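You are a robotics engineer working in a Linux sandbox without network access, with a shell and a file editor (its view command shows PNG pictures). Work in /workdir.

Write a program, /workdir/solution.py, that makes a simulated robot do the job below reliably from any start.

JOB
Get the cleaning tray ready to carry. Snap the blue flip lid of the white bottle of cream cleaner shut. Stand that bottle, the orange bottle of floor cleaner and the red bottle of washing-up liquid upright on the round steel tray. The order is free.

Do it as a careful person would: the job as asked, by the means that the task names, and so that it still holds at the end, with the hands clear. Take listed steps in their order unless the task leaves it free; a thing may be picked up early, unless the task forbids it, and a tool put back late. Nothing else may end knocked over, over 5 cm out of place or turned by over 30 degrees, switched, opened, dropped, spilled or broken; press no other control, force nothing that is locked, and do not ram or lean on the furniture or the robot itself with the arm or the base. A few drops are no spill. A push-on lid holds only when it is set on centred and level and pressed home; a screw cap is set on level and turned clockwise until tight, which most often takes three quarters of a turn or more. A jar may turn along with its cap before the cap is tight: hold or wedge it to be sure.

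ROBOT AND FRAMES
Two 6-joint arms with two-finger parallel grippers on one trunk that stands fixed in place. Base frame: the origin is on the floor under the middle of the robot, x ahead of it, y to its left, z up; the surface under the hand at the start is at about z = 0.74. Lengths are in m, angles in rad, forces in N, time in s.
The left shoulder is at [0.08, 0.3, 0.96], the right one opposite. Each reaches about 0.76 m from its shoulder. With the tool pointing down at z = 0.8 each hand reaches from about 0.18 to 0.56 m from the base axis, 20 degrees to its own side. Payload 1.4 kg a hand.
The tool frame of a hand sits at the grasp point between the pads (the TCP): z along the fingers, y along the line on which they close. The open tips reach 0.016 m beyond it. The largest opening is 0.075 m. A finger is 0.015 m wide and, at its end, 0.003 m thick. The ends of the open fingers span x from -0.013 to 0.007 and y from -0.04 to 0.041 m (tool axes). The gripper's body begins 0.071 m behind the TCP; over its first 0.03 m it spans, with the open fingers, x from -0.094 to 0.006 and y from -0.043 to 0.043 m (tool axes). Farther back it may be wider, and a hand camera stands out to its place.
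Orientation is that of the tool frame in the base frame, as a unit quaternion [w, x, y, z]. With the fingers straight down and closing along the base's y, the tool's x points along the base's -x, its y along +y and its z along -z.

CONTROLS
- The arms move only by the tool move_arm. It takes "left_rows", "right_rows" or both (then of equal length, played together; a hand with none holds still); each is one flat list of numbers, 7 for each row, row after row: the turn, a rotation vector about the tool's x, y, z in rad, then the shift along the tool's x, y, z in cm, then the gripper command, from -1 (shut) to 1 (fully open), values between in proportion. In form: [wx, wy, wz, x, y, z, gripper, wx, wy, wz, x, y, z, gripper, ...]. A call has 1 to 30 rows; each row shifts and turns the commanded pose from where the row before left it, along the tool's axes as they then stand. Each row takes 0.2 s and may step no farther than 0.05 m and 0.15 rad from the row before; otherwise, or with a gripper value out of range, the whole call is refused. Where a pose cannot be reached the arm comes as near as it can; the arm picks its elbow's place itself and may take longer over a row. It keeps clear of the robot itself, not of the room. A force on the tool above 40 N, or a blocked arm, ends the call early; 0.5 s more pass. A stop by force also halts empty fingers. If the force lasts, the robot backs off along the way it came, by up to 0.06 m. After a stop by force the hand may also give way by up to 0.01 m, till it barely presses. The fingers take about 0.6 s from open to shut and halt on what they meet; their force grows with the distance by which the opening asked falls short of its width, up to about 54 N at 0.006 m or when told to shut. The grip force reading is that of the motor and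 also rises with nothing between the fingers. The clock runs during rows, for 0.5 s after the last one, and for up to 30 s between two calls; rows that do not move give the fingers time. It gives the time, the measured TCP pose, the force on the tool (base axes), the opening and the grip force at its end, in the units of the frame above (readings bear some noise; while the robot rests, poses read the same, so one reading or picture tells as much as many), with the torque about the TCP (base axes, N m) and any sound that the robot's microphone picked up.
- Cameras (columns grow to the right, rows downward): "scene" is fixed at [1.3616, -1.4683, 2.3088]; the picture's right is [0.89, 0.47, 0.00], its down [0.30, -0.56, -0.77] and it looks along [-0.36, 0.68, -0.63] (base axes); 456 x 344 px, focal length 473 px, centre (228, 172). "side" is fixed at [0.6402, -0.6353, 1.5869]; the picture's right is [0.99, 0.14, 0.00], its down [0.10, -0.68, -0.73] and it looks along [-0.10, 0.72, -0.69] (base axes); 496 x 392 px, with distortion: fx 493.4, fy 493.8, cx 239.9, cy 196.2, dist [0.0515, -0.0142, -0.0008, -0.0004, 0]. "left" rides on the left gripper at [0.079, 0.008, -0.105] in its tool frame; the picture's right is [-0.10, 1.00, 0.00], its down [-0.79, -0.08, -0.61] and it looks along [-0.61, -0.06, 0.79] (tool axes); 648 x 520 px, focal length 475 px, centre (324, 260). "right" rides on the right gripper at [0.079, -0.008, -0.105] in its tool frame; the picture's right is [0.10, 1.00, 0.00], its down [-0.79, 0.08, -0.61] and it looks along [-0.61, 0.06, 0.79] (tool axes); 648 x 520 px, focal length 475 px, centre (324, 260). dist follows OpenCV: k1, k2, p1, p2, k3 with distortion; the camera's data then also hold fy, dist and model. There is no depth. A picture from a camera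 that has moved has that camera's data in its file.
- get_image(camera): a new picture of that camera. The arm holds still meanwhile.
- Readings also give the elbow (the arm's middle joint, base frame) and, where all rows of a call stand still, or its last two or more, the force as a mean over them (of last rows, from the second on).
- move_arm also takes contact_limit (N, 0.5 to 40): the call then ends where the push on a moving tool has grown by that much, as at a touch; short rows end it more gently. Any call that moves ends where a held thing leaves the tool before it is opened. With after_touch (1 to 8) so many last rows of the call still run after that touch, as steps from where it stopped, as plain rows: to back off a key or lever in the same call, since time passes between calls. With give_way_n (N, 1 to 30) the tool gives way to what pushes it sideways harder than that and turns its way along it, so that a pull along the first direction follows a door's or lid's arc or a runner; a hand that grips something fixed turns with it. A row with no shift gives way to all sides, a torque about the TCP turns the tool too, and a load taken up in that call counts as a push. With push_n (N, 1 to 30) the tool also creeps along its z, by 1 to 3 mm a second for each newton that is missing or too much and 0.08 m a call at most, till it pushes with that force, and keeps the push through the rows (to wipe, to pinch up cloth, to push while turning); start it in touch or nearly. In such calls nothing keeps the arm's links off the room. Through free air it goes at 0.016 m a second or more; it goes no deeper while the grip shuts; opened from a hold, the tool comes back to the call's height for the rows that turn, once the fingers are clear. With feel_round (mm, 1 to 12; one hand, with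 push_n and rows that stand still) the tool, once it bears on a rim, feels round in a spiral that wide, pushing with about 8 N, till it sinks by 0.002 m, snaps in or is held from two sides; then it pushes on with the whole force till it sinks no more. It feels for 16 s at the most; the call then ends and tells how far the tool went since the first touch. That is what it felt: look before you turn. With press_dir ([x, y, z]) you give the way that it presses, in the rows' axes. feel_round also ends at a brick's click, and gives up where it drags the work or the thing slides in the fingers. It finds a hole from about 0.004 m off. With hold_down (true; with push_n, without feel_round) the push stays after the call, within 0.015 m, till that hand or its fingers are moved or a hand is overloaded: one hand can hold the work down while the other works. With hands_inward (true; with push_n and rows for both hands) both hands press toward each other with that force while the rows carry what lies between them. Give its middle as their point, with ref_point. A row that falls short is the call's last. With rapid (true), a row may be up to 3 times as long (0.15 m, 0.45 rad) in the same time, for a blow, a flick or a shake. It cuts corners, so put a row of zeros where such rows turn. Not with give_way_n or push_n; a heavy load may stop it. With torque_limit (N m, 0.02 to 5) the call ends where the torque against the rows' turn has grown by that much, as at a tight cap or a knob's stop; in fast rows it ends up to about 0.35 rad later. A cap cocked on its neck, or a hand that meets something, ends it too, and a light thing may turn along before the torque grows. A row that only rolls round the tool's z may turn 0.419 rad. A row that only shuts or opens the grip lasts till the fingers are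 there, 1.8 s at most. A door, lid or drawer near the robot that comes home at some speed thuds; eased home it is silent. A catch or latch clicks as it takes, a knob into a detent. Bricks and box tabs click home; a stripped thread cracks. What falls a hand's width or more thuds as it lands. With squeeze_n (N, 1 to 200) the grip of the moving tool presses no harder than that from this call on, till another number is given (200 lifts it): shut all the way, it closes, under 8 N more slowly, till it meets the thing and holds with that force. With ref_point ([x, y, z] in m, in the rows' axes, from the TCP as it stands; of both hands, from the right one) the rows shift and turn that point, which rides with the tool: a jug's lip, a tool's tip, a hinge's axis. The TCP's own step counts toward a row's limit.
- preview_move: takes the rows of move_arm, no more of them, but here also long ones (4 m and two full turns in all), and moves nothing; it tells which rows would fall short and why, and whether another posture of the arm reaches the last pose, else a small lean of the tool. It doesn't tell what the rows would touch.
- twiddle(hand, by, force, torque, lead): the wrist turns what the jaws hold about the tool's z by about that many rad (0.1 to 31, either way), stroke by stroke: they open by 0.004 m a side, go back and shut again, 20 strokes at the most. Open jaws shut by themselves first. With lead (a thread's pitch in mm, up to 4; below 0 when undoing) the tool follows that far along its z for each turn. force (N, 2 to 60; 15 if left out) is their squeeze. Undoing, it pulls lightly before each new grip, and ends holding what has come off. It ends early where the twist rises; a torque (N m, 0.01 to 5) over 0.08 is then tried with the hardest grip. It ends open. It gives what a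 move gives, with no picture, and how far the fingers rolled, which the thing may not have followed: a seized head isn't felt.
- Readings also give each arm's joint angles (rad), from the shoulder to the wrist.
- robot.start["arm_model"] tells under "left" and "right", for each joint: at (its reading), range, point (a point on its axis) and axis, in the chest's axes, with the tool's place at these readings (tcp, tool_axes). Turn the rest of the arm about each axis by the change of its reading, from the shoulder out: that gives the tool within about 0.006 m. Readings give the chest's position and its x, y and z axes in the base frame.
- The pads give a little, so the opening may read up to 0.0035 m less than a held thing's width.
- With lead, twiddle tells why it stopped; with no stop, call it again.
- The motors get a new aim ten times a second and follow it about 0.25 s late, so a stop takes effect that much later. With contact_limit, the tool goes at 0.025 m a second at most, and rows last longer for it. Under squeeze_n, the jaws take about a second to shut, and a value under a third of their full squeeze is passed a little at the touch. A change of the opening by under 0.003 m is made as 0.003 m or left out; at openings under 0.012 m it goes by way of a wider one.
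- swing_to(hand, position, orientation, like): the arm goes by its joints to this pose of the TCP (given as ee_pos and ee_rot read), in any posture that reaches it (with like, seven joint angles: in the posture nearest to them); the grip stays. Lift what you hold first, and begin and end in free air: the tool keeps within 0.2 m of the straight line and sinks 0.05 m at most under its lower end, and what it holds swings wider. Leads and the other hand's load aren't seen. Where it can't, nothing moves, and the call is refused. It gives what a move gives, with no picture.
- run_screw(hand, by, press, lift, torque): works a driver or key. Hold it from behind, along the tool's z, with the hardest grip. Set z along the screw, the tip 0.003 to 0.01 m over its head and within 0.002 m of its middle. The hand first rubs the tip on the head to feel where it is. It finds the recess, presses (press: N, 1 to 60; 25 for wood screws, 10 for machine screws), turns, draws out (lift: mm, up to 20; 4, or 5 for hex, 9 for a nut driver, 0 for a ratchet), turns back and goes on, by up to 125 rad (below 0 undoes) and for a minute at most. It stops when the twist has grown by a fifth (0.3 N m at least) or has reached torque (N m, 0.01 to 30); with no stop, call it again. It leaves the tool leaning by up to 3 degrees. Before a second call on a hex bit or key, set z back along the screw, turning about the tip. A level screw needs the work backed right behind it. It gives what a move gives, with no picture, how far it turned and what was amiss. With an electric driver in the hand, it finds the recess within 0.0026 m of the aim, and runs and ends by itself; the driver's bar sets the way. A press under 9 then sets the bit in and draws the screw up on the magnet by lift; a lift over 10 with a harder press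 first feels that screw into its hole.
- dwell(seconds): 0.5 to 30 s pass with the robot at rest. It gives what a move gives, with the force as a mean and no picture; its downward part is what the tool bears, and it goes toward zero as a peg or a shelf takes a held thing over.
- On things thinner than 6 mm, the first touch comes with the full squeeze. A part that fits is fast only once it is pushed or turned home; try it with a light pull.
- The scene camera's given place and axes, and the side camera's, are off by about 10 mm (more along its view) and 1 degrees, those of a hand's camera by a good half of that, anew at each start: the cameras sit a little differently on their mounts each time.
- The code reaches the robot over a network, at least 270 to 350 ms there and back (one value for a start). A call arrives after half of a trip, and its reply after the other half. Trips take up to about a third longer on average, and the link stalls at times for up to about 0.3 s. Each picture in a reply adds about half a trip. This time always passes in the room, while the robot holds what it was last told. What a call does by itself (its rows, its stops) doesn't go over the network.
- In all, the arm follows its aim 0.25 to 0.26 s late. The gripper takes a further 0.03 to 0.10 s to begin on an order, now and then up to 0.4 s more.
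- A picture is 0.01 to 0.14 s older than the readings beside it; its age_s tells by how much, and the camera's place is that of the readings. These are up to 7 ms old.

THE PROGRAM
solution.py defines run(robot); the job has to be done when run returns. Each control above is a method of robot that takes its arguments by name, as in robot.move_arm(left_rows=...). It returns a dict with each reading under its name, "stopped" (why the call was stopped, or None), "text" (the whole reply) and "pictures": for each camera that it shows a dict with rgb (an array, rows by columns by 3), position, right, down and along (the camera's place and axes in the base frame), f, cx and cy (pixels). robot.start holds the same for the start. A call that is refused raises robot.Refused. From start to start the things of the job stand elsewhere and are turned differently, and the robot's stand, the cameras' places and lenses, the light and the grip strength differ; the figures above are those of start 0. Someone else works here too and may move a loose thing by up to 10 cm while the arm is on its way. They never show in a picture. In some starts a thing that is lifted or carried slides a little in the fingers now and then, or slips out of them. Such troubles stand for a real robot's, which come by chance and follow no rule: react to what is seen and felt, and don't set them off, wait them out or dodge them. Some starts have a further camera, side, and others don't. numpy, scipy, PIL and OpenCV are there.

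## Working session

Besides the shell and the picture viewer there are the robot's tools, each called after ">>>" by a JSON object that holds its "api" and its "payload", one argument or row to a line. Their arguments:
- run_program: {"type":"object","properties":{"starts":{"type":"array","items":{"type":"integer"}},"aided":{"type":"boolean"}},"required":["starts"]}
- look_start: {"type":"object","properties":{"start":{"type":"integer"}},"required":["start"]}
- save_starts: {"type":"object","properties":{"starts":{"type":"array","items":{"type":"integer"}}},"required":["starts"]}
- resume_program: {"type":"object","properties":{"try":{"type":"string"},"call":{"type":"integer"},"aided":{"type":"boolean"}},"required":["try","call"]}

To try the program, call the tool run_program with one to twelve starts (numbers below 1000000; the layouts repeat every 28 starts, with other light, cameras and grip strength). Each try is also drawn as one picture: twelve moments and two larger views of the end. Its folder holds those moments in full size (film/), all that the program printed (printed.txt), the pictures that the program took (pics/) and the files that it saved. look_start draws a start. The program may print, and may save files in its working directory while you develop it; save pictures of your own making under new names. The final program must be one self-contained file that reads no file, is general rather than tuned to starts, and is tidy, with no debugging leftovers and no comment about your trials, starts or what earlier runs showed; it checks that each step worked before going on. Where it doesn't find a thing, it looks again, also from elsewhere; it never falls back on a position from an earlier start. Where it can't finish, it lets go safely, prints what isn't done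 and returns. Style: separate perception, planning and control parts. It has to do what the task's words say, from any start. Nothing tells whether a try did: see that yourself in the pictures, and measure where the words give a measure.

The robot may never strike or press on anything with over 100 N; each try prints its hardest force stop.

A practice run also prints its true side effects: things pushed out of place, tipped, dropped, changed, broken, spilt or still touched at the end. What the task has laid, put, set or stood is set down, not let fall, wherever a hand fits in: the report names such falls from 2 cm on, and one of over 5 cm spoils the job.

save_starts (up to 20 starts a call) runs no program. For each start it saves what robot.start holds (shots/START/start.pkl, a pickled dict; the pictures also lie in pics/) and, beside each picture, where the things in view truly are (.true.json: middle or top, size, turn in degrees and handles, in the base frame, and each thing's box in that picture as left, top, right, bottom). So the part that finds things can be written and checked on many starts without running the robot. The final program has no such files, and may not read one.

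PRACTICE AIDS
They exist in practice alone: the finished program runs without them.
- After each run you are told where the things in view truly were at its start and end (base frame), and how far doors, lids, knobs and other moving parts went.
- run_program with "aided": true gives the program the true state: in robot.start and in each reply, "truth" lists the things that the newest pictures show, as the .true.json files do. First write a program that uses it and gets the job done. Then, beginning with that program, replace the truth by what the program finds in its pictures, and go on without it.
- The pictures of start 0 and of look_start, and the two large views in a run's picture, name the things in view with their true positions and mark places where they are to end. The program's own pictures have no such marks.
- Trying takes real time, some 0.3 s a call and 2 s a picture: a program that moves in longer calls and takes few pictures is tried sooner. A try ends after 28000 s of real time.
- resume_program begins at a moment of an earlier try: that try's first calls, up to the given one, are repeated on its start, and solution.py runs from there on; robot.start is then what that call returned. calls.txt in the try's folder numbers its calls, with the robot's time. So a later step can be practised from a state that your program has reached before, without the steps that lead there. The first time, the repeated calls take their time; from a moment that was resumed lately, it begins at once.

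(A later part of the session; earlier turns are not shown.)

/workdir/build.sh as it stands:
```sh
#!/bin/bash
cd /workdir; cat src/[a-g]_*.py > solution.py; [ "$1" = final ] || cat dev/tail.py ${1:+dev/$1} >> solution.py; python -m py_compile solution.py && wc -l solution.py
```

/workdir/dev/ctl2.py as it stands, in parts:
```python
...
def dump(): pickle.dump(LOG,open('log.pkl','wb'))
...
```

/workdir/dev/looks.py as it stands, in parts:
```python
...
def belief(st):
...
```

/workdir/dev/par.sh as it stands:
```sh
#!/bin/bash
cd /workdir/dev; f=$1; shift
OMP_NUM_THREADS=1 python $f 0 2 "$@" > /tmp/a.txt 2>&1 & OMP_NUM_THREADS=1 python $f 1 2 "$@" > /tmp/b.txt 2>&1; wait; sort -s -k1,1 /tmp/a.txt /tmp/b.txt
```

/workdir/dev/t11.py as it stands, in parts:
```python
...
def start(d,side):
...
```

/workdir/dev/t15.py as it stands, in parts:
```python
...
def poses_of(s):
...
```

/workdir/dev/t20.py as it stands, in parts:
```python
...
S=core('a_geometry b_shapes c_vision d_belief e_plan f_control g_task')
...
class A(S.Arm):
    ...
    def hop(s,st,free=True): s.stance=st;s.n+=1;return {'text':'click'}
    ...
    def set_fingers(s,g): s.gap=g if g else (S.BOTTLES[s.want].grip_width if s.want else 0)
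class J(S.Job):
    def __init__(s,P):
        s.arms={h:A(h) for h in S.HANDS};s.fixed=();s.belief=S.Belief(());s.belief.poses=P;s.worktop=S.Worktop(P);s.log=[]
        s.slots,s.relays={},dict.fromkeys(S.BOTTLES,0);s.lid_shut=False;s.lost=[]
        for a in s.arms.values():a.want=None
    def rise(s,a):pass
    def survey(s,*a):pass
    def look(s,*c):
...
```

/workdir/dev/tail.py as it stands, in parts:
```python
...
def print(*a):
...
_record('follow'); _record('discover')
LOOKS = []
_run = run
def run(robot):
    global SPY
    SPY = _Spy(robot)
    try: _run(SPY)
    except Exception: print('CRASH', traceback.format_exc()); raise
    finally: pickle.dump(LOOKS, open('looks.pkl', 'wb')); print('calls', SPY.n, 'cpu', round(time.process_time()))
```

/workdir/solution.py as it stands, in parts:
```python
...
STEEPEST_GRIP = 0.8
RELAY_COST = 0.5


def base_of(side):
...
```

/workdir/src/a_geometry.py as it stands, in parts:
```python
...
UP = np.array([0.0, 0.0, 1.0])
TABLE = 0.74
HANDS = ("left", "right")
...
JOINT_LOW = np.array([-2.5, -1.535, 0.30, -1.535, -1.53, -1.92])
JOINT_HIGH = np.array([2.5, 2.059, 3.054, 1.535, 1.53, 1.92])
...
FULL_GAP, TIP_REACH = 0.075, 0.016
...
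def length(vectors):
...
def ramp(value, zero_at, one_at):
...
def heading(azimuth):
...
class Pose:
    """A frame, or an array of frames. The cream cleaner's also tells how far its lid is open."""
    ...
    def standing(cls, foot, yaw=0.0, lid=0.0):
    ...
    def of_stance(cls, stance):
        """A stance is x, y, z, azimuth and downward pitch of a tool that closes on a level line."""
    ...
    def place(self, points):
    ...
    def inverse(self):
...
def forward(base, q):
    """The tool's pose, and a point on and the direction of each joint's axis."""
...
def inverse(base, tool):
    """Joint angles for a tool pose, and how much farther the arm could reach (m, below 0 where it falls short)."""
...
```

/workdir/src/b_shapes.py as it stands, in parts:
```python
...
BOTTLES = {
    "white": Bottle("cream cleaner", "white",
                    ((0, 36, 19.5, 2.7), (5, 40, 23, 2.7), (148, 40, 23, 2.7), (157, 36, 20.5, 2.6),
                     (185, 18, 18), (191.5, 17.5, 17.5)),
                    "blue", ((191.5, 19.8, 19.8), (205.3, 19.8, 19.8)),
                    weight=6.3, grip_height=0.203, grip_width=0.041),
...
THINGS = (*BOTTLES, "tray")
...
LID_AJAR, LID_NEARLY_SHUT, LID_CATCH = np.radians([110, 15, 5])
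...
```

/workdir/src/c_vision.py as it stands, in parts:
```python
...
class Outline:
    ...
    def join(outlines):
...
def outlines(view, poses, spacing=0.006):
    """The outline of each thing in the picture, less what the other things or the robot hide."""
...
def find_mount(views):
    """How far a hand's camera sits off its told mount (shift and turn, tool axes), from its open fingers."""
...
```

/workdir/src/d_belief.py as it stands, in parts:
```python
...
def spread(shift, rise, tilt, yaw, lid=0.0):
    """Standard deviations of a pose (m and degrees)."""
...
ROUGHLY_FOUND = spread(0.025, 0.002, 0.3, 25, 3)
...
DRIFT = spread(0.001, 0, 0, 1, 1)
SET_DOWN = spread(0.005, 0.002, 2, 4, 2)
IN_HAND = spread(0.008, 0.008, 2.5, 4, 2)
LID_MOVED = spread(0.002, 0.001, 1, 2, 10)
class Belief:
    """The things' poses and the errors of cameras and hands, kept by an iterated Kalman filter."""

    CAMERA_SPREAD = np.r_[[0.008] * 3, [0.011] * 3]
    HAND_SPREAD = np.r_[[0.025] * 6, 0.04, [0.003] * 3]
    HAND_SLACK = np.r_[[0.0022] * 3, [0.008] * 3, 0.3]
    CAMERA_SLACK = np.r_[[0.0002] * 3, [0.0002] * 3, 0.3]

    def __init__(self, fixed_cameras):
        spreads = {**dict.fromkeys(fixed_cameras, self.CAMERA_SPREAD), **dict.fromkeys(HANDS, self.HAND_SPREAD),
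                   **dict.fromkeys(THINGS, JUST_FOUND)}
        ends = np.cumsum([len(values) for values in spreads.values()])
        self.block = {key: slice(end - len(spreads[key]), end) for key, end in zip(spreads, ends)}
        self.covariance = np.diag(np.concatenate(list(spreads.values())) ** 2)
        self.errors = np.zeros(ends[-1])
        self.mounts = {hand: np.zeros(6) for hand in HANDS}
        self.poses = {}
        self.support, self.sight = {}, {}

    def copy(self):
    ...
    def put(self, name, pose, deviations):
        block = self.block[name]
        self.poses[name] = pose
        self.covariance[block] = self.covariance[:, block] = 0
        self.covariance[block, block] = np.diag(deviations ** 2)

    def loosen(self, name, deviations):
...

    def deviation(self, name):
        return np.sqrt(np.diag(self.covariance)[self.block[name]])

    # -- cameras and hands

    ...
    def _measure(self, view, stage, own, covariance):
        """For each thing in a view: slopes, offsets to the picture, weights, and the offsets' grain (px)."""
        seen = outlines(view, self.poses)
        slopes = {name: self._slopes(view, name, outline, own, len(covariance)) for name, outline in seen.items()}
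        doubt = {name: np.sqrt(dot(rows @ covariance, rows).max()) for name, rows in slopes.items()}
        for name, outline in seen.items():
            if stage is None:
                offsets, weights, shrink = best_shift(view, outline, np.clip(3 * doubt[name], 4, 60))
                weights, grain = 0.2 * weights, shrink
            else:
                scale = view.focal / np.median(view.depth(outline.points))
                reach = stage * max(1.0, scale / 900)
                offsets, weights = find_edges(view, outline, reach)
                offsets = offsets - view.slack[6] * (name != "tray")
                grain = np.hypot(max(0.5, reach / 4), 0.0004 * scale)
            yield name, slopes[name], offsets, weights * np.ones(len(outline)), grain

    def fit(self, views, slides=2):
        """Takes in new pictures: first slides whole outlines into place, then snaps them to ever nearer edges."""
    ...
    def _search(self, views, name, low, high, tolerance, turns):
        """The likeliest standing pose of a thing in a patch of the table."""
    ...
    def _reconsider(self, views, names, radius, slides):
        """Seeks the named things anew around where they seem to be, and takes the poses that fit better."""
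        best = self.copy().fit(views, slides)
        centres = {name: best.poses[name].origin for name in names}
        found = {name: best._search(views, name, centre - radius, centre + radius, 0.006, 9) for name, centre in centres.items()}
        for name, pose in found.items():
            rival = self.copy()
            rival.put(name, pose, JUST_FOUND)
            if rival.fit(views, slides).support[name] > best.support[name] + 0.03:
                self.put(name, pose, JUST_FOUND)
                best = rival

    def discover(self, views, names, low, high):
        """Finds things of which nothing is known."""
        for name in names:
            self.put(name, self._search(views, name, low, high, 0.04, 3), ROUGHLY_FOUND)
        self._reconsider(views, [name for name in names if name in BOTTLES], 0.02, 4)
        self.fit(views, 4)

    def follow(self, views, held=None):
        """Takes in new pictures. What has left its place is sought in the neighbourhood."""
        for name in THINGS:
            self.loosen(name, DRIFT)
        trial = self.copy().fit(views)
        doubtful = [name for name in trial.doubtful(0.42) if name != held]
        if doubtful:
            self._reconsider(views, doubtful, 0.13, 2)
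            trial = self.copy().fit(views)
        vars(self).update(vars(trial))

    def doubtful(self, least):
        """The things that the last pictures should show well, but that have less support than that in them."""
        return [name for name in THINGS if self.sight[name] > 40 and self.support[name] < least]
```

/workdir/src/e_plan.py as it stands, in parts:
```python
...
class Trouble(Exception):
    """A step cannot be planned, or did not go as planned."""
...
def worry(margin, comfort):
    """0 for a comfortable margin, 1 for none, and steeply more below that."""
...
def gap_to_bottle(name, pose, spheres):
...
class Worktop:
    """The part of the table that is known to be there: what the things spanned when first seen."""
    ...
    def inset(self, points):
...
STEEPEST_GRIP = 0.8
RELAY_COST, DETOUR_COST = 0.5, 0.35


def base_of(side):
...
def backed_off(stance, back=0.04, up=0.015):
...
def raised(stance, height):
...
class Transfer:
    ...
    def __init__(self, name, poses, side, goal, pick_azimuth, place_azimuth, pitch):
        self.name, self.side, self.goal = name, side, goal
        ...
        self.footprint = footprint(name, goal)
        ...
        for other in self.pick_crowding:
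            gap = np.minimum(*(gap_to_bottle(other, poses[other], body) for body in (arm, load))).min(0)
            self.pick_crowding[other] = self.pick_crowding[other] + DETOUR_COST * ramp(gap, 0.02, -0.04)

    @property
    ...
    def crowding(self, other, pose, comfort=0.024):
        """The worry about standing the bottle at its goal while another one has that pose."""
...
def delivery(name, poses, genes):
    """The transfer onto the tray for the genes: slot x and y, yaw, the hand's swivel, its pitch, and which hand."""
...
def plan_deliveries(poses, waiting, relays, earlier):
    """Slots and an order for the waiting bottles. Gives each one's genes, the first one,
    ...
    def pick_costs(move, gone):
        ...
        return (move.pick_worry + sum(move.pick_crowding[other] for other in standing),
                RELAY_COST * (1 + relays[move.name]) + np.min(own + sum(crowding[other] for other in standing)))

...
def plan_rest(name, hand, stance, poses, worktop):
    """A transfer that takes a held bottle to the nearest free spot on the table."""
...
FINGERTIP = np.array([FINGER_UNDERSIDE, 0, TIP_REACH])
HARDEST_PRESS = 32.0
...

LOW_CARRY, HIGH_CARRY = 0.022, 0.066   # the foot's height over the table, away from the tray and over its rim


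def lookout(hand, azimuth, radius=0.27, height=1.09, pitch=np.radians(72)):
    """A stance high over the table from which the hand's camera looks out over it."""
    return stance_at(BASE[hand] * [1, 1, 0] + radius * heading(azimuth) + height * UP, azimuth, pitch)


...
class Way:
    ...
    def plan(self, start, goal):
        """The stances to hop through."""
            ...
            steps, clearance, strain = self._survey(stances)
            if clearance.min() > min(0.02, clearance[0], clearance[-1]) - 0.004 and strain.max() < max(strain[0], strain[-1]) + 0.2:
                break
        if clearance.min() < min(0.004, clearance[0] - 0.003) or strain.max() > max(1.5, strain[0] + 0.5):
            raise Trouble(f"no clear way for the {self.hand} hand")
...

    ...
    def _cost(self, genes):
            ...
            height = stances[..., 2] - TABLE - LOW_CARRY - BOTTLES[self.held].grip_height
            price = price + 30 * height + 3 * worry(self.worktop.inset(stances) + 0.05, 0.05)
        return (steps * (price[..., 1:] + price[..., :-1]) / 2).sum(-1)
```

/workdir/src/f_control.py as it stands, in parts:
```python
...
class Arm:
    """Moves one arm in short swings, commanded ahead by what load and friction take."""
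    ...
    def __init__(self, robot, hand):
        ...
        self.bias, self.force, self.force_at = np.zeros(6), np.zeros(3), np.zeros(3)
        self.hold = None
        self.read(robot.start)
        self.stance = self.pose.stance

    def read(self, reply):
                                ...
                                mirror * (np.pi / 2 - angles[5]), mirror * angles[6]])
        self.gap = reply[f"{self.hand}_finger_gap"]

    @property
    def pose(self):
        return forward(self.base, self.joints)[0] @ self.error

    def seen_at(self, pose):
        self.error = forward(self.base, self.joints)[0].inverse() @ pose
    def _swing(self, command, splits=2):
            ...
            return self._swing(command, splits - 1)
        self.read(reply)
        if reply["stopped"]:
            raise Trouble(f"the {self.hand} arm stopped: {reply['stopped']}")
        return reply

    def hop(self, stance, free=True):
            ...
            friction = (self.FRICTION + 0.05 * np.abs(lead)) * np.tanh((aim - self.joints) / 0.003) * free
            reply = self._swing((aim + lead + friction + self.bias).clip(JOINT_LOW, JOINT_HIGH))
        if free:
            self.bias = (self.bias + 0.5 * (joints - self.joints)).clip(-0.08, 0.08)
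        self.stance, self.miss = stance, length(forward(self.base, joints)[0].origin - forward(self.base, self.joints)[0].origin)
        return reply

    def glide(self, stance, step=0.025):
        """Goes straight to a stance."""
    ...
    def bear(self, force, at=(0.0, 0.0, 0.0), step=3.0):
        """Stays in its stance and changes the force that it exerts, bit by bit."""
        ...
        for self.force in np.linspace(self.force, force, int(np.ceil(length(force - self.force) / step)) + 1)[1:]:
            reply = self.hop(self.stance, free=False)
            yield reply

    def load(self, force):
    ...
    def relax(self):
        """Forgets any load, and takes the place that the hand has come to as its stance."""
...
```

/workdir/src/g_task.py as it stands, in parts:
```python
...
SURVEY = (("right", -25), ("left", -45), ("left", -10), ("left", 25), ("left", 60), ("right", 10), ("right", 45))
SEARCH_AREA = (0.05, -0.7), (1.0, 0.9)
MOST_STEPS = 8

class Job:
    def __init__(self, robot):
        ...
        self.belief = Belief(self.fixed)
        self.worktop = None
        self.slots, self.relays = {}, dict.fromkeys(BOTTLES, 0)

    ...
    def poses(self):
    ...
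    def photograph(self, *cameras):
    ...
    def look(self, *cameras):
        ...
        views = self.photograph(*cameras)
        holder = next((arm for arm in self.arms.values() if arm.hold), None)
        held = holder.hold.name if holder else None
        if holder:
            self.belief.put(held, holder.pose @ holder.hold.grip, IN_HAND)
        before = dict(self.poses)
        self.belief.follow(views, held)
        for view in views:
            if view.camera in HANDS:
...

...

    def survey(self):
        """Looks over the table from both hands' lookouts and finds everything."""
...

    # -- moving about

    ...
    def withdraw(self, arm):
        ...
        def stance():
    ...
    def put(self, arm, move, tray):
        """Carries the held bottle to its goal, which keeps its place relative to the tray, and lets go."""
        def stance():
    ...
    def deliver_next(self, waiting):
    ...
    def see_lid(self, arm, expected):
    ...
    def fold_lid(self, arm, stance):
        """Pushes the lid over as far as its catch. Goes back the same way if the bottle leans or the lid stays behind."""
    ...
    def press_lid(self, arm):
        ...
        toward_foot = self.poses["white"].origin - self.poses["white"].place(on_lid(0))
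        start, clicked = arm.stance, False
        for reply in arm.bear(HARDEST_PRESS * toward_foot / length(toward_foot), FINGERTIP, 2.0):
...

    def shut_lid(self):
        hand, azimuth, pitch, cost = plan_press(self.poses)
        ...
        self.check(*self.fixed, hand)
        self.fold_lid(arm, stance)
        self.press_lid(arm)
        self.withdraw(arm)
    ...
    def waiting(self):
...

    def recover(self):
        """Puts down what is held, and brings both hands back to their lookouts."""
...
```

```bash
cd /workdir && python - <<'E'
p='src/e_plan.py';s=open(p).read()
s=s.replace("""                RELAY_COST * (1 + relays[move.name]) + np.min(own + sum(crowding[other] for other in standing)))""","""                RELAY_COST * (1 + relays[move.name] + 0.3 * len(standing)) + np.min(own + sum(crowding[other] for other in standing)))""")
open(p,'w').write(s)
E
cd dev; ./par.sh t20.py '[1,3,6,7,12,18,20,21,22,24,25]'; OMP_NUM_THREADS=1 python t20.py 0 1 '[24,11]' v
```

```text
001 ['Done.'] relays 1 clear 13 strain 0.38 elbow 0.63 lift 66 hops 195 22s
003 ['Done.'] relays 1 clear 17 strain 0.38 elbow 0.76 lift 142 hops 193 21s
006 ['Done.'] relays 1 clear 14 strain 0.38 elbow 0.74 lift 66 hops 198 29s
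007 ['Done.'] relays 1 clear 15 strain 0.38 elbow 0.57 lift 83 hops 193 30s
012 ['Done.'] relays 1 clear 17 strain 0.38 elbow 0.76 lift 67 hops 189 19s
018 ['Done.'] relays 0 clear 12 strain 0.38 elbow 0.63 lift 66 hops 153 15s
020 ['Done.'] relays 1 clear 13 strain 0.38 elbow 1.03 lift 66 hops 191 27s
021 ['Done.'] relays 1 clear 17 strain 0.38 elbow 0.76 lift 66 hops 191 19s
022 ['Done.'] relays 1 clear 12 strain 0.38 elbow 0.61 lift 66 hops 194 19s
024 ['Done.'] relays 1 clear 17 strain 0.38 elbow 0.70 lift 66 hops 197 20s
025 ['Done.'] relays 1 clear 17 strain 0.38 elbow 0.76 lift 66 hops 185 19s
024 ['Done.'] relays 1 clear 17 strain 0.38 elbow 0.70 lift 66 hops 197 21s [6 c31 s0.4] [6 c47 s0.4] 
   orange left  w0.03/0.02 [7 c19 s0.4] [H9 c54 s0.0 e0.70 z66] [6 c25 s0.4] 
   white right relay w0.00/0.00 [6 c21 s0.4] [H12 c82 s0.0 e1.00 z30] [6 c30 s0.4] 
   white left  w0.00/0.03 [6 c22 s0.4] [H8 c32 s0.0 e0.70 z66] [6 c33 s0.4] 
   red left  w0.00/0.00 [5 c21 s0.4] [H10 c17 s0.0 e0.95 z66] [5 c17 s0.4]
011 ['Done.'] relays 0 clear 10 strain 0.57 elbow 0.58 lift 66 hops 160 16s [5 c31 s0.4] [4 c48 s0.4] 
   white right  w0.03/0.09 [5 c22 s0.6] [H11 c47 s0.1 e0.63 z66] [7 c33 s0.4] 
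   orange right  w0.01/0.16 [5 c19 s0.4] [H9 c32 s0.2 e0.58 z66] [7 c25 s0.4] 
   red right  w0.01/0.02 [7 c22 s0.4] [H13 c10 s0.0 e0.76 z66] [6 c18 s0.4]
```

```bash
cd /workdir && python - <<'E'
p='src/e_plan.py';s=open(p).read()
s=s.replace("""            if clearance.min() > min(0.02, clearance[0], clearance[-1]) - 0.004 and strain.max() < max(strain[0], strain[-1]) + 0.2:
                break
""","""            if (clearance.min() > min(0.02, clearance[0], clearance[-1]) - 0.004
                    and strain.max() < max(strain[0], strain[-1]) + 0.2 and not (self.held and genes[2::5].max() > 0.015)):
                break
""")
s=s.replace("""price = price + 30 * height + 3 * worry(self.worktop.inset(stances) + 0.05, 0.05)""","""price = price + 30 * height + 100 * genes[:, 2::5].max(1, keepdims=True) + 3 * worry(self.worktop.inset(stances) + 0.05, 0.05)""")
open(p,'w').write(s)

p='src/d_belief.py';s=open(p).read()
s=s.replace('''    def deviation(self, name):
        return np.sqrt(np.diag(self.covariance)[self.block[name]])

''','')
s=s.replace('''        self.poses = {}
        self.support''','''        self.poses, self.lost = {}, frozenset()
        self.support''')
s=s.replace('''        self.poses[name] = pose
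        self.covariance[block] =''','''        self.poses[name], self.lost = pose, self.lost - {name}
        self.covariance[block] =''')
s=s.replace("seen = outlines(view, self.poses)","seen = outlines(view, {name: pose for name, pose in self.poses.items() if name not in self.lost})")
s=s.replace('''            if rival.fit(views, slides).support[name] > best.support[name] + 0.03:''','''            if rival.fit(views, slides).support[name] > max(best.support[name] + 0.03, self.CONVINCING):''')
s=s.replace('''    CAMERA_SLACK = np.r_[[0.0002] * 3, [0.0002] * 3, 0.3]
''','''    CAMERA_SLACK = np.r_[[0.0002] * 3, [0.0002] * 3, 0.3]
    CONVINCING, CREDIBLE = 0.42, 0.32   # shares of an outline that lie on edges of the pictures
''')
a=s.index('    def discover(');
s=s[:a]+'''    def discover(self, views, names, low, high):
        """Finds things whose place is not known."""
        earlier = self.copy()
        for name in names:
            self.put(name, self._search(views, name, low, high, 0.04, 3), ROUGHLY_FOUND)
        self._reconsider(views, [name for name in names if name in BOTTLES], 0.02, 4)
        self._accept(views, 4, self.copy().fit(views, 4))
        self.poses.update({name: pose for name, pose in earlier.poses.items() if name in self.lost})

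    def follow(self, views, held=None):
        """Takes in new pictures. What has left its place is sought in the neighbourhood."""
        for name in THINGS:
            self.loosen(name, DRIFT)
        trial = self.copy().fit(views)
        doubtful = trial.doubtful(self.CONVINCING) - {held}
        if doubtful:
            self._reconsider(views, sorted(doubtful), 0.13, 2)
            trial = self.copy().fit(views)
        self._accept(views, 2, trial)

    def _accept(self, views, slides, trial):
        """Takes over a trial fit, less the things that it does not bear out: those count as lost."""
        if trial.doubtful(self.CREDIBLE):
            self.lost |= trial.doubtful(self.CREDIBLE)
            trial = self.copy().fit(views, slides)
        vars(self).update(vars(trial))

    def doubtful(self, least):
        """The things that the last pictures should show well, but that have less support than that in them."""
        return {name for name in THINGS if self.sight[name] > 40 and self.support[name] < least}
'''
open(p,'w').write(s)

p='src/f_control.py';s=open(p).read()
s=s.replace('''        self.hold = None
        self.read(robot.start)
''','''        self.hold, self.miss, self.heard_click = None, 0.0, False
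        self.read(robot.start)
''')
s=s.replace('''        self.gap = reply[f"{self.hand}_finger_gap"]
''','''        self.gap = reply[f"{self.hand}_finger_gap"]
        self.heard_click |= "heard: click" in reply.get("text", "")

    @property
    def has_dropped(self):
        return self.hold is not None and self.gap < 0.012
''')
s=s.replace('''        if reply["stopped"]:
            raise Trouble(f"the {self.hand} arm stopped: {reply['stopped']}")
        return reply
''','''        if reply["stopped"] or self.has_dropped:
            self.stance, self.bias = self.pose.stance, np.zeros(6)
            raise Trouble("the bottle slipped out" if self.has_dropped else f"the {self.hand} arm met with resistance")
''')
s=s.replace('''            reply = self._swing((aim + lead + friction + self.bias).clip(JOINT_LOW, JOINT_HIGH))
        if free:
            self.bias = (self.bias + 0.5 * (joints - self.joints)).clip(-0.08, 0.08)
        self.stance, self.miss = stance, length(forward(self.base, joints)[0].origin - forward(self.base, self.joints)[0].origin)
        return reply
''','''            ahead = aim + lead + friction
            self._swing((ahead + self.bias).clip(JOINT_LOW, JOINT_HIGH))
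        if free:
            self.bias = (self.bias + 0.5 * (joints - self.joints)).clip(JOINT_LOW - ahead, JOINT_HIGH - ahead).clip(-0.08, 0.08)
        self.stance, self.miss = stance, length(forward(self.base, joints)[0].origin - forward(self.base, self.joints)[0].origin)
''')
s=s.replace('''            reply = self.hop(self.stance, free=False)
            yield reply
''','''            self.hop(self.stance, free=False)
            yield self.force
''')
open(p,'w').write(s)

p='src/g_task.py';s=open(p).read()
s=s.replace('''        self.worktop = None
''','''        self.worktop, self.lid_shut = None, False
''')
s=s.replace('''        holder = next((arm for arm in self.arms.values() if arm.hold), None)
        held''','''        holder = next((arm for arm in self.arms.values() if arm.hold), None)
        if holder and holder.has_dropped:
            raise Trouble("the bottle slipped out")
        held''')
s=s.replace('''        if holder:
            holder.seen_at(self.poses[held] @ holder.hold.grip.inverse())
        return [name for name, pose in self.poses.items() if name != held and
                (length(pose.origin - before[name].origin) > 0.012 or
''','''        if holder:
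            holder.seen_at(self.poses[held] @ holder.hold.grip.inverse())
        return [name for name, pose in self.poses.items() if name != held and
                (name in self.belief.lost or length(pose.origin - before[name].origin) > 0.012 or
''')
a=s.index('    def survey(self):');b=s.index('    # -- moving about')
s=s[:a]+'''    def survey(self, names, attempt):
        """Looks over the table from both hands' lookouts, from other ones at each attempt, and seeks the named things."""
        views = []
        for hand in HANDS:
            self.arms[hand].set_fingers(FULL_GAP)
        for hand, degrees in SURVEY:
            self.arms[hand].hop(lookout(hand, np.radians(degrees + SURVEY_SHIFTS[attempt % len(SURVEY_SHIFTS)])))
            views += self.photograph(hand, *(self.fixed if degrees == 60 else ()))
        for hand in HANDS:
            mount = find_mount([view for view in views if view.camera == hand])
            if mount is not None:
                self.belief.mounts[hand] = mount
        self.belief.discover(views, names, *SEARCH_AREA)

'''+s[b:]
s=s.replace('''SEARCH_AREA =''','''SURVEY_SHIFTS = 0, -15, 15
SEARCH_AREA =''')
a=s.index('        start, clicked = arm.stance, False');b=s.index('    def shut_lid')
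s=s[:a]+'''        start, pressing = arm.stance, arm.bear(HARDEST_PRESS * toward_foot / length(toward_foot), FINGERTIP, 2.0)
        while not arm.heard_click and length(arm.pose.origin - start[:3]) < 0.014 and next(pressing, None) is not None:
            pass
        arm.load(np.zeros(3))
        arm.relax()
        arm.glide(backed_off(arm.stance, 0.01, 0.03), 0.012)
        self.see_lid(arm, 0.0 if arm.heard_click else LID_CATCH)
        self.lid_shut = self.poses["white"].lid < (0.1 if arm.heard_click else 0.015)

'''+s[b:]
s=s.replace('''        self.fold_lid(arm, stance)
''','''        arm.heard_click = False
        self.fold_lid(arm, stance)
''')
a=s.index('    def recover(self):')
s=s[:a]+'''    def undone(self):
        todo = [] if self.lid_shut else ["the cream cleaner's lid is not shut"]
        if self.worktop is None:
            return todo + ["the bottles and the tray were not all found"]
        return todo + [f"the {BOTTLES[name].title} does not stand on the tray" for name in self.waiting()]

    def recover(self):
        """Puts down what is held, and brings both hands back to their lookouts."""
        for arm in self.arms.values():
            if arm.has_dropped:
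                pose, name = Pose.of_stance(arm.last_held) @ arm.hold.grip, arm.hold.name
                self.belief.put(name, Pose.standing(np.r_[pose.origin[:2], TABLE], pose.yaw, pose.lid), DROPPED)
                arm.hold = None
            elif arm.hold:
                arm.hop(raised(arm.stance, 0.01))
                self.look(*self.fixed, *HANDS)
                self.put(arm, plan_rest(arm.hold.name, arm.hand, arm.stance, self.poses, self.worktop), self.poses["tray"])
            if arm.stance[2] < LOOKOUT_HEIGHT - 0.005 or arm.force.any():
                arm.relax()
                arm.glide(backed_off(arm.stance, 0.015, 0.03))
                self.look(*self.fixed, *HANDS)
                self.withdraw(arm)

    def step(self):
        """Does the next thing that is to be done."""
        self.recover()
        if self.worktop is not None:
            self.look(*self.fixed, *HANDS)
        if self.worktop is None or self.belief.lost:
            self.survey(THINGS if self.worktop is None else sorted(self.belief.lost), self.surveys)
            self.surveys += 1
            if self.belief.lost:
                raise Trouble(f"not found: {', '.join(sorted(self.belief.lost))}")
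            self.worktop = self.worktop or Worktop(self.poses)
        elif not self.lid_shut:
            self.shut_lid()
        elif self.waiting():
            self.deliver_next(self.waiting())
        else:
            return True

    def do(self):
        for arm in self.arms.values():
            self.rise(arm)
        for _ in range(MOST_STEPS):
            try:
                if self.step():
                    return print("Done.")
            except Trouble as trouble:
                print(f"Trouble: {trouble}.")
                if self.surveys > 3:
                    break
        print(f"Not done: {'; '.join(self.undone())}.")


def run(robot):
    Job(robot).do()
'''
s=s.replace("self.worktop, self.lid_shut = None, False","self.worktop, self.lid_shut, self.surveys = None, False, 0")
s=s.replace("MOST_STEPS = 8","MOST_STEPS = 12")
open(p,'w').write(s)

p='src/f_control.py';s=open(p).read()
s=s.replace('''        self.read(reply)
        if reply["stopped"] or''','''        self.read(reply)
        if reply["stopped"] or''')
s=s.replace('''        self.stance, self.miss = stance, length(''','''        self.last_held = stance
        self.stance, self.miss = stance, length(''')
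open(p,'w').write(s)
p='src/d_belief.py';s=open(p).read()
s=s.replace("IN_HAND =","DROPPED = spread(0.015, 0.003, 2, 12, 2)\nIN_HAND =")
open(p,'w').write(s)
p='src/e_plan.py';s=open(p).read()
s=s.replace("def lookout(hand, azimuth, radius=0.27, height=1.09, pitch=np.radians(72)):","def lookout(hand, azimuth):")
s=s.replace("radius * heading(azimuth) + height * UP, azimuth, pitch)","LOOKOUT_RADIUS * heading(azimuth) + LOOKOUT_HEIGHT * UP, azimuth, LOOKOUT_PITCH)")
s=s.replace("over its rim\n","over its rim\nLOOKOUT_RADIUS, LOOKOUT_HEIGHT, LOOKOUT_PITCH = 0.27, 1.09, np.radians(72)\n")
open(p,'w').write(s)

p='dev/tail.py';s=open(p).read()
s=s.replace("LOOKS = []","""LOOKS = []; SWINGS = []
_sw = Arm._swing
def _swing(self, command, *a):
    q0 = self.joints
    try: return _sw(self, command, *a)
    finally: SWINGS.append(dict(n=SPY.n, hand=self.hand, q0=q0, cmd=command, q=self.joints, F=SPY.last[self.hand + '_ft_force'], force=self.force, bias=self.bias, stop=SPY.last['stopped'], gap=self.gap))
Arm._swing = _swing""")
s=s.replace("pickle.dump(LOOKS, open('looks.pkl', 'wb'));","pickle.dump(LOOKS, open('looks.pkl', 'wb')); pickle.dump(SWINGS, open('swings.pkl', 'wb'));")
open(p,'w').write(s)
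E
grep -n "has_dropped\|arm.stance\[2\] <" src/*.py | head -20; ./build.sh; cd dev; sed -i 's/s.lid_shut=False;s.lost=\[\]/s.lid_shut=False;s.surveys=0/; s/s.stance=st;s.n+=1;return {.text.:.click.}/s.stance=st;s.n+=1;s.heard_click=True/' t20.py;  ./par.sh t20.py '[3,7]' v
```

```text
src/f_control.py:35:    def has_dropped(self):
src/f_control.py:57:        if reply["stopped"] or self.has_dropped:
src/f_control.py:59:            raise Trouble("the bottle slipped out" if self.has_dropped else f"the {self.hand} arm met with resistance")
src/g_task.py:39:        if holder and holder.has_dropped:
src/g_task.py:250:            if arm.has_dropped:
src/g_task.py:258:            if arm.stance[2] < LOOKOUT_HEIGHT - 0.005 or arm.force.any():
1704 solution.py
   orange right  w0.00/0.00 [6 c19 s0.4] [H12 c20 s0.0 e1.16 z66] [5 c22 s0.4]
   orange right  w0.05/0.00 [6 c19 s0.4] [H10 c15 s0.0 e0.77 z66] [6 c22 s0.4]
   red left relay w0.19/0.01 [7 c22 s0.4] [H11 c6 s1.0 e0.30 z38] [6 c17 s0.4] 
   red right  w0.12/0.00 [5 c21 s0.4] [H10 c42 s0.0 e0.76 z66] [6 c17 s0.4] 
   red left relay w0.16/0.01 [6 c22 s0.4] [H18 c11 s0.3 e0.54 z66] [4 c19 s0.4] 
   red right  w0.02/0.04 [5 c23 s0.4] [H10 c29 s0.0 e0.68 z66] [6 c19 s0.4] 
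   white right  w0.00/0.00 [5 c21 s0.4] [H10 c35 s0.0 e0.76 z66] [5 c30 s0.4] 
   white right  w0.01/0.06 [6 c22 s0.4] [H9 c74 s0.1 e0.66 z66] [6 c33 s0.4] 
003 ['Done.'] relays 1 clear 6 strain 1.00 elbow 0.30 lift 66 hops 192 30s [4 c31 s0.4] [5 c48 s0.4] 
007 ['Done.'] relays 1 clear 11 strain 0.38 elbow 0.54 lift 66 hops 194 30s [3 c31 s0.4] [4 c48 s0.4] 
```

```bash
cd /workdir/dev && cat > t22.py <<'E'
from t20 import *
ev=S.evolve
for k in eval(sys.argv[3])[int(sys.argv[1])::int(sys.argv[2])]:
  P={n:S.Pose(p.origin,p.axes,0) for n,p in poses_of(k).items()};row=f'{k:02d}'
  for fs,fr in ((1,1),(2,1),(1,2)):
    S.evolve=lambda c,l,h,size,rounds,seeds=():ev(c,l,h,int(size*fs),int(rounds*fr),seeds)
    t=time.time();plan,first,rel,c=S.plan_deliveries(P,list(S.BOTTLES),dict.fromkeys(S.BOTTLES,0),{})
    M={n:S.delivery(n,P,g) for n,g in plan.items()}
    row+=f' | {c:.2f} {first} {time.time()-t:.0f}s '+''.join(n[0] for n in sorted(M,key=lambda n:-S.length(M[n].place[:2]-S.base_of(M[n].side)[:2])))
  print(row,flush=True)
E
./par.sh t22.py '[3,7,11,12,1,22]'
```

```text
01 | 1.23 orange 7s row | 1.18 orange 11s row | 1.23 orange 12s row
03 | 0.50 white 7s wor | 0.55 white 11s wor | 0.50 white 13s owr
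07 | 1.01 white 7s wro | 0.80 white 11s wor | 0.89 white 13s wor
11 | 0.86 white 6s wor | 0.96 orange 11s row | 0.86 white 13s wor
12 | 0.53 white 7s wor | 0.53 white 11s row | 0.52 white 14s wor
22 | 1.13 white 7s wor | 1.91 white 11s owr | 1.13 white 13s wor
```

```bash
cd /workdir/dev && OMP_NUM_THREADS=1 python t20.py 0 1 '[3,7]' v
```

```text
003 ['Done.'] relays 1 clear 6 strain 1.00 elbow 0.30 lift 66 hops 192 29s [4 c31 s0.4] [5 c48 s0.4] 
   white right  w0.00/0.00 [5 c21 s0.4] [H10 c35 s0.0 e0.76 z66] [5 c30 s0.4] 
   red left relay w0.19/0.01 [7 c22 s0.4] [H11 c6 s1.0 e0.30 z38] [6 c17 s0.4] 
   red right  w0.12/0.00 [5 c21 s0.4] [H10 c42 s0.0 e0.76 z66] [6 c17 s0.4] 
   orange right  w0.00/0.00 [6 c19 s0.4] [H12 c20 s0.0 e1.16 z66] [5 c22 s0.4]
007 ['Done.'] relays 1 clear 11 strain 0.38 elbow 0.54 lift 66 hops 194 29s [3 c31 s0.4] [4 c48 s0.4] 
   white right  w0.01/0.06 [6 c22 s0.4] [H9 c74 s0.1 e0.66 z66] [6 c33 s0.4] 
   red left relay w0.16/0.01 [6 c22 s0.4] [H18 c11 s0.3 e0.54 z66] [4 c19 s0.4] 
   red right  w0.02/0.04 [5 c23 s0.4] [H10 c29 s0.0 e0.68 z66] [6 c19 s0.4] 
   orange right  w0.05/0.00 [6 c19 s0.4] [H10 c15 s0.0 e0.77 z66] [6 c22 s0.4]
```

```bash
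cd /workdir/dev && cat > t23.py <<'E'
from t20 import *
pd=S.plan_deliveries
def f(poses,waiting,relays,earlier):
    r=pd(poses,waiting,relays,earlier);print(waiting,r[1:],{n:g for n,g in r[0].items()});return r
S.plan_deliveries=f
P={n:S.Pose(p.origin,p.axes,S.LID_AJAR*(n=='white')) for n,p in poses_of(int(sys.argv[1])).items()}
j=J(P);j.worst=[];j.do()
E
python t23.py 3
```

```text
['white', 'orange', 'red'] ('white', np.False_, np.float64(0.5036135385553687)) {'white': array([ 0.02,  0.06, -0.28, -0.02,  0.3 , -0.63]), 'orange': array([ 0.01, -0.04,  1.03, -0.11,  0.3 , -0.68]), 'red': array([-0.06,  0.01,  1.45,  0.08,  0.32, -0.62])}
['orange', 'red'] ('red', np.True_, np.float64(0.803766324390965)) {'orange': array([-0.05, -0.01, -1.4 ,  0.17,  0.36, -0.13]), 'red': array([ 0.03, -0.03,  1.47, -0.02,  0.25, -0.45])}
['orange', 'red'] ('red', np.False_, np.float64(0.14237917908133815)) {'orange': array([-0.05, -0.  , -1.49,  0.09,  0.35, -0.43]), 'red': array([ 0.02, -0.05,  1.12, -0.22,  0.3 , -0.5 ])}
['orange'] ('orange', np.False_, np.float64(0.016016799684447032)) {'orange': array([-0.05, -0.  , -1.49,  0.09,  0.35, -0.44])}
Done.
```

```bash
cd /workdir && python - <<'E'
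p='src/e_plan.py';s=open(p).read()
s=s.replace("""            gap = np.minimum(*(gap_to_bottle(other, poses[other], body) for body in (arm, load))).min(0)
            self.pick_crowding[other] = self.pick_crowding[other] + DETOUR_COST * ramp(gap, 0.02, -0.04)
""","""            self.pick_crowding[other] = self.pick_crowding[other] + sum(
                cost * ramp(gap_to_bottle(other, poses[other], body).min(0), 0.02, -0.04)
                for body, cost in zip((arm, load), DETOUR_COSTS))
""")
s=s.replace("RELAY_COST, DETOUR_COST = 0.5, 0.35\n","RELAY_COST = 0.5\nDETOUR_COSTS = 0.3, 0.08   # where a bottle is in the straight way of the arm, or of its load\n")
s=s.replace("0.3 * len(standing))","0.4 * len(standing))")
s=s.replace("100 * genes[:, 2::5]","60 * genes[:, 2::5]")
open(p,'w').write(s)
E
./build.sh; cd dev; ./par.sh t20.py 'range(28)' | cut -c1-90
```

```text
1706 solution.py
000 ['Done.'] relays 0 clear 17 strain 0.38 elbow 0.94 lift 66 hops 147 16s
001 ['Done.'] relays 1 clear 10 strain 0.38 elbow 0.67 lift 66 hops 196 20s
002 ['Done.'] relays 0 clear 12 strain 0.38 elbow 0.61 lift 66 hops 156 15s
003 ['Done.'] relays 1 clear 17 strain 0.38 elbow 0.76 lift 66 hops 192 19s
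004 ['Done.'] relays 0 clear 17 strain 0.38 elbow 0.88 lift 66 hops 139 16s
005 ['Done.'] relays 0 clear 15 strain 0.38 elbow 0.62 lift 66 hops 151 16s
006 ['Done.'] relays 1 clear 11 strain 0.38 elbow 0.79 lift 66 hops 192 27s
007 ['Done.'] relays 1 clear 13 strain 0.38 elbow 0.66 lift 66 hops 184 20s
008 ['Done.'] relays 0 clear 17 strain 0.38 elbow 0.75 lift 66 hops 152 14s
009 ['Done.'] relays 0 clear 18 strain 0.38 elbow 0.75 lift 66 hops 153 15s
010 ['Done.'] relays 0 clear 17 strain 0.38 elbow 0.75 lift 66 hops 153 15s
011 ['Done.'] relays 0 clear 9 strain 0.61 elbow 0.61 lift 66 hops 161 16s
012 ['Done.'] relays 1 clear 17 strain 0.38 elbow 0.76 lift 66 hops 189 19s
013 ['Done.'] relays 0 clear 17 strain 0.38 elbow 1.15 lift 66 hops 148 16s
014 ['Done.'] relays 0 clear 16 strain 0.38 elbow 1.13 lift 66 hops 153 15s
015 ['Done.'] relays 0 clear 17 strain 0.38 elbow 0.75 lift 66 hops 152 16s
016 ['Done.'] relays 0 clear 16 strain 0.38 elbow 0.66 lift 66 hops 152 16s
017 ['Done.'] relays 0 clear 17 strain 0.38 elbow 0.70 lift 66 hops 159 16s
018 ['Done.'] relays 0 clear 12 strain 0.38 elbow 0.61 lift 66 hops 148 16s
019 ['Done.'] relays 0 clear 17 strain 0.38 elbow 0.75 lift 66 hops 157 16s
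020 ['Done.'] relays 1 clear 17 strain 0.38 elbow 0.71 lift 66 hops 180 20s
021 ['Done.'] relays 1 clear 17 strain 0.38 elbow 0.76 lift 66 hops 191 20s
022 ['Done.'] relays 1 clear 12 strain 0.38 elbow 0.61 lift 66 hops 192 19s
023 ['Done.'] relays 0 clear 14 strain 0.38 elbow 0.62 lift 66 hops 159 16s
024 ['Done.'] relays 1 clear 17 strain 0.38 elbow 0.70 lift 66 hops 193 21s
025 ['Done.'] relays 1 clear 17 strain 0.38 elbow 0.76 lift 66 hops 182 20s
026 ['Done.'] relays 0 clear 17 strain 0.38 elbow 0.76 lift 66 hops 148 16s
027 ['Done.'] relays 0 clear 18 strain 0.38 elbow 0.73 lift 66 hops 153 16s
```

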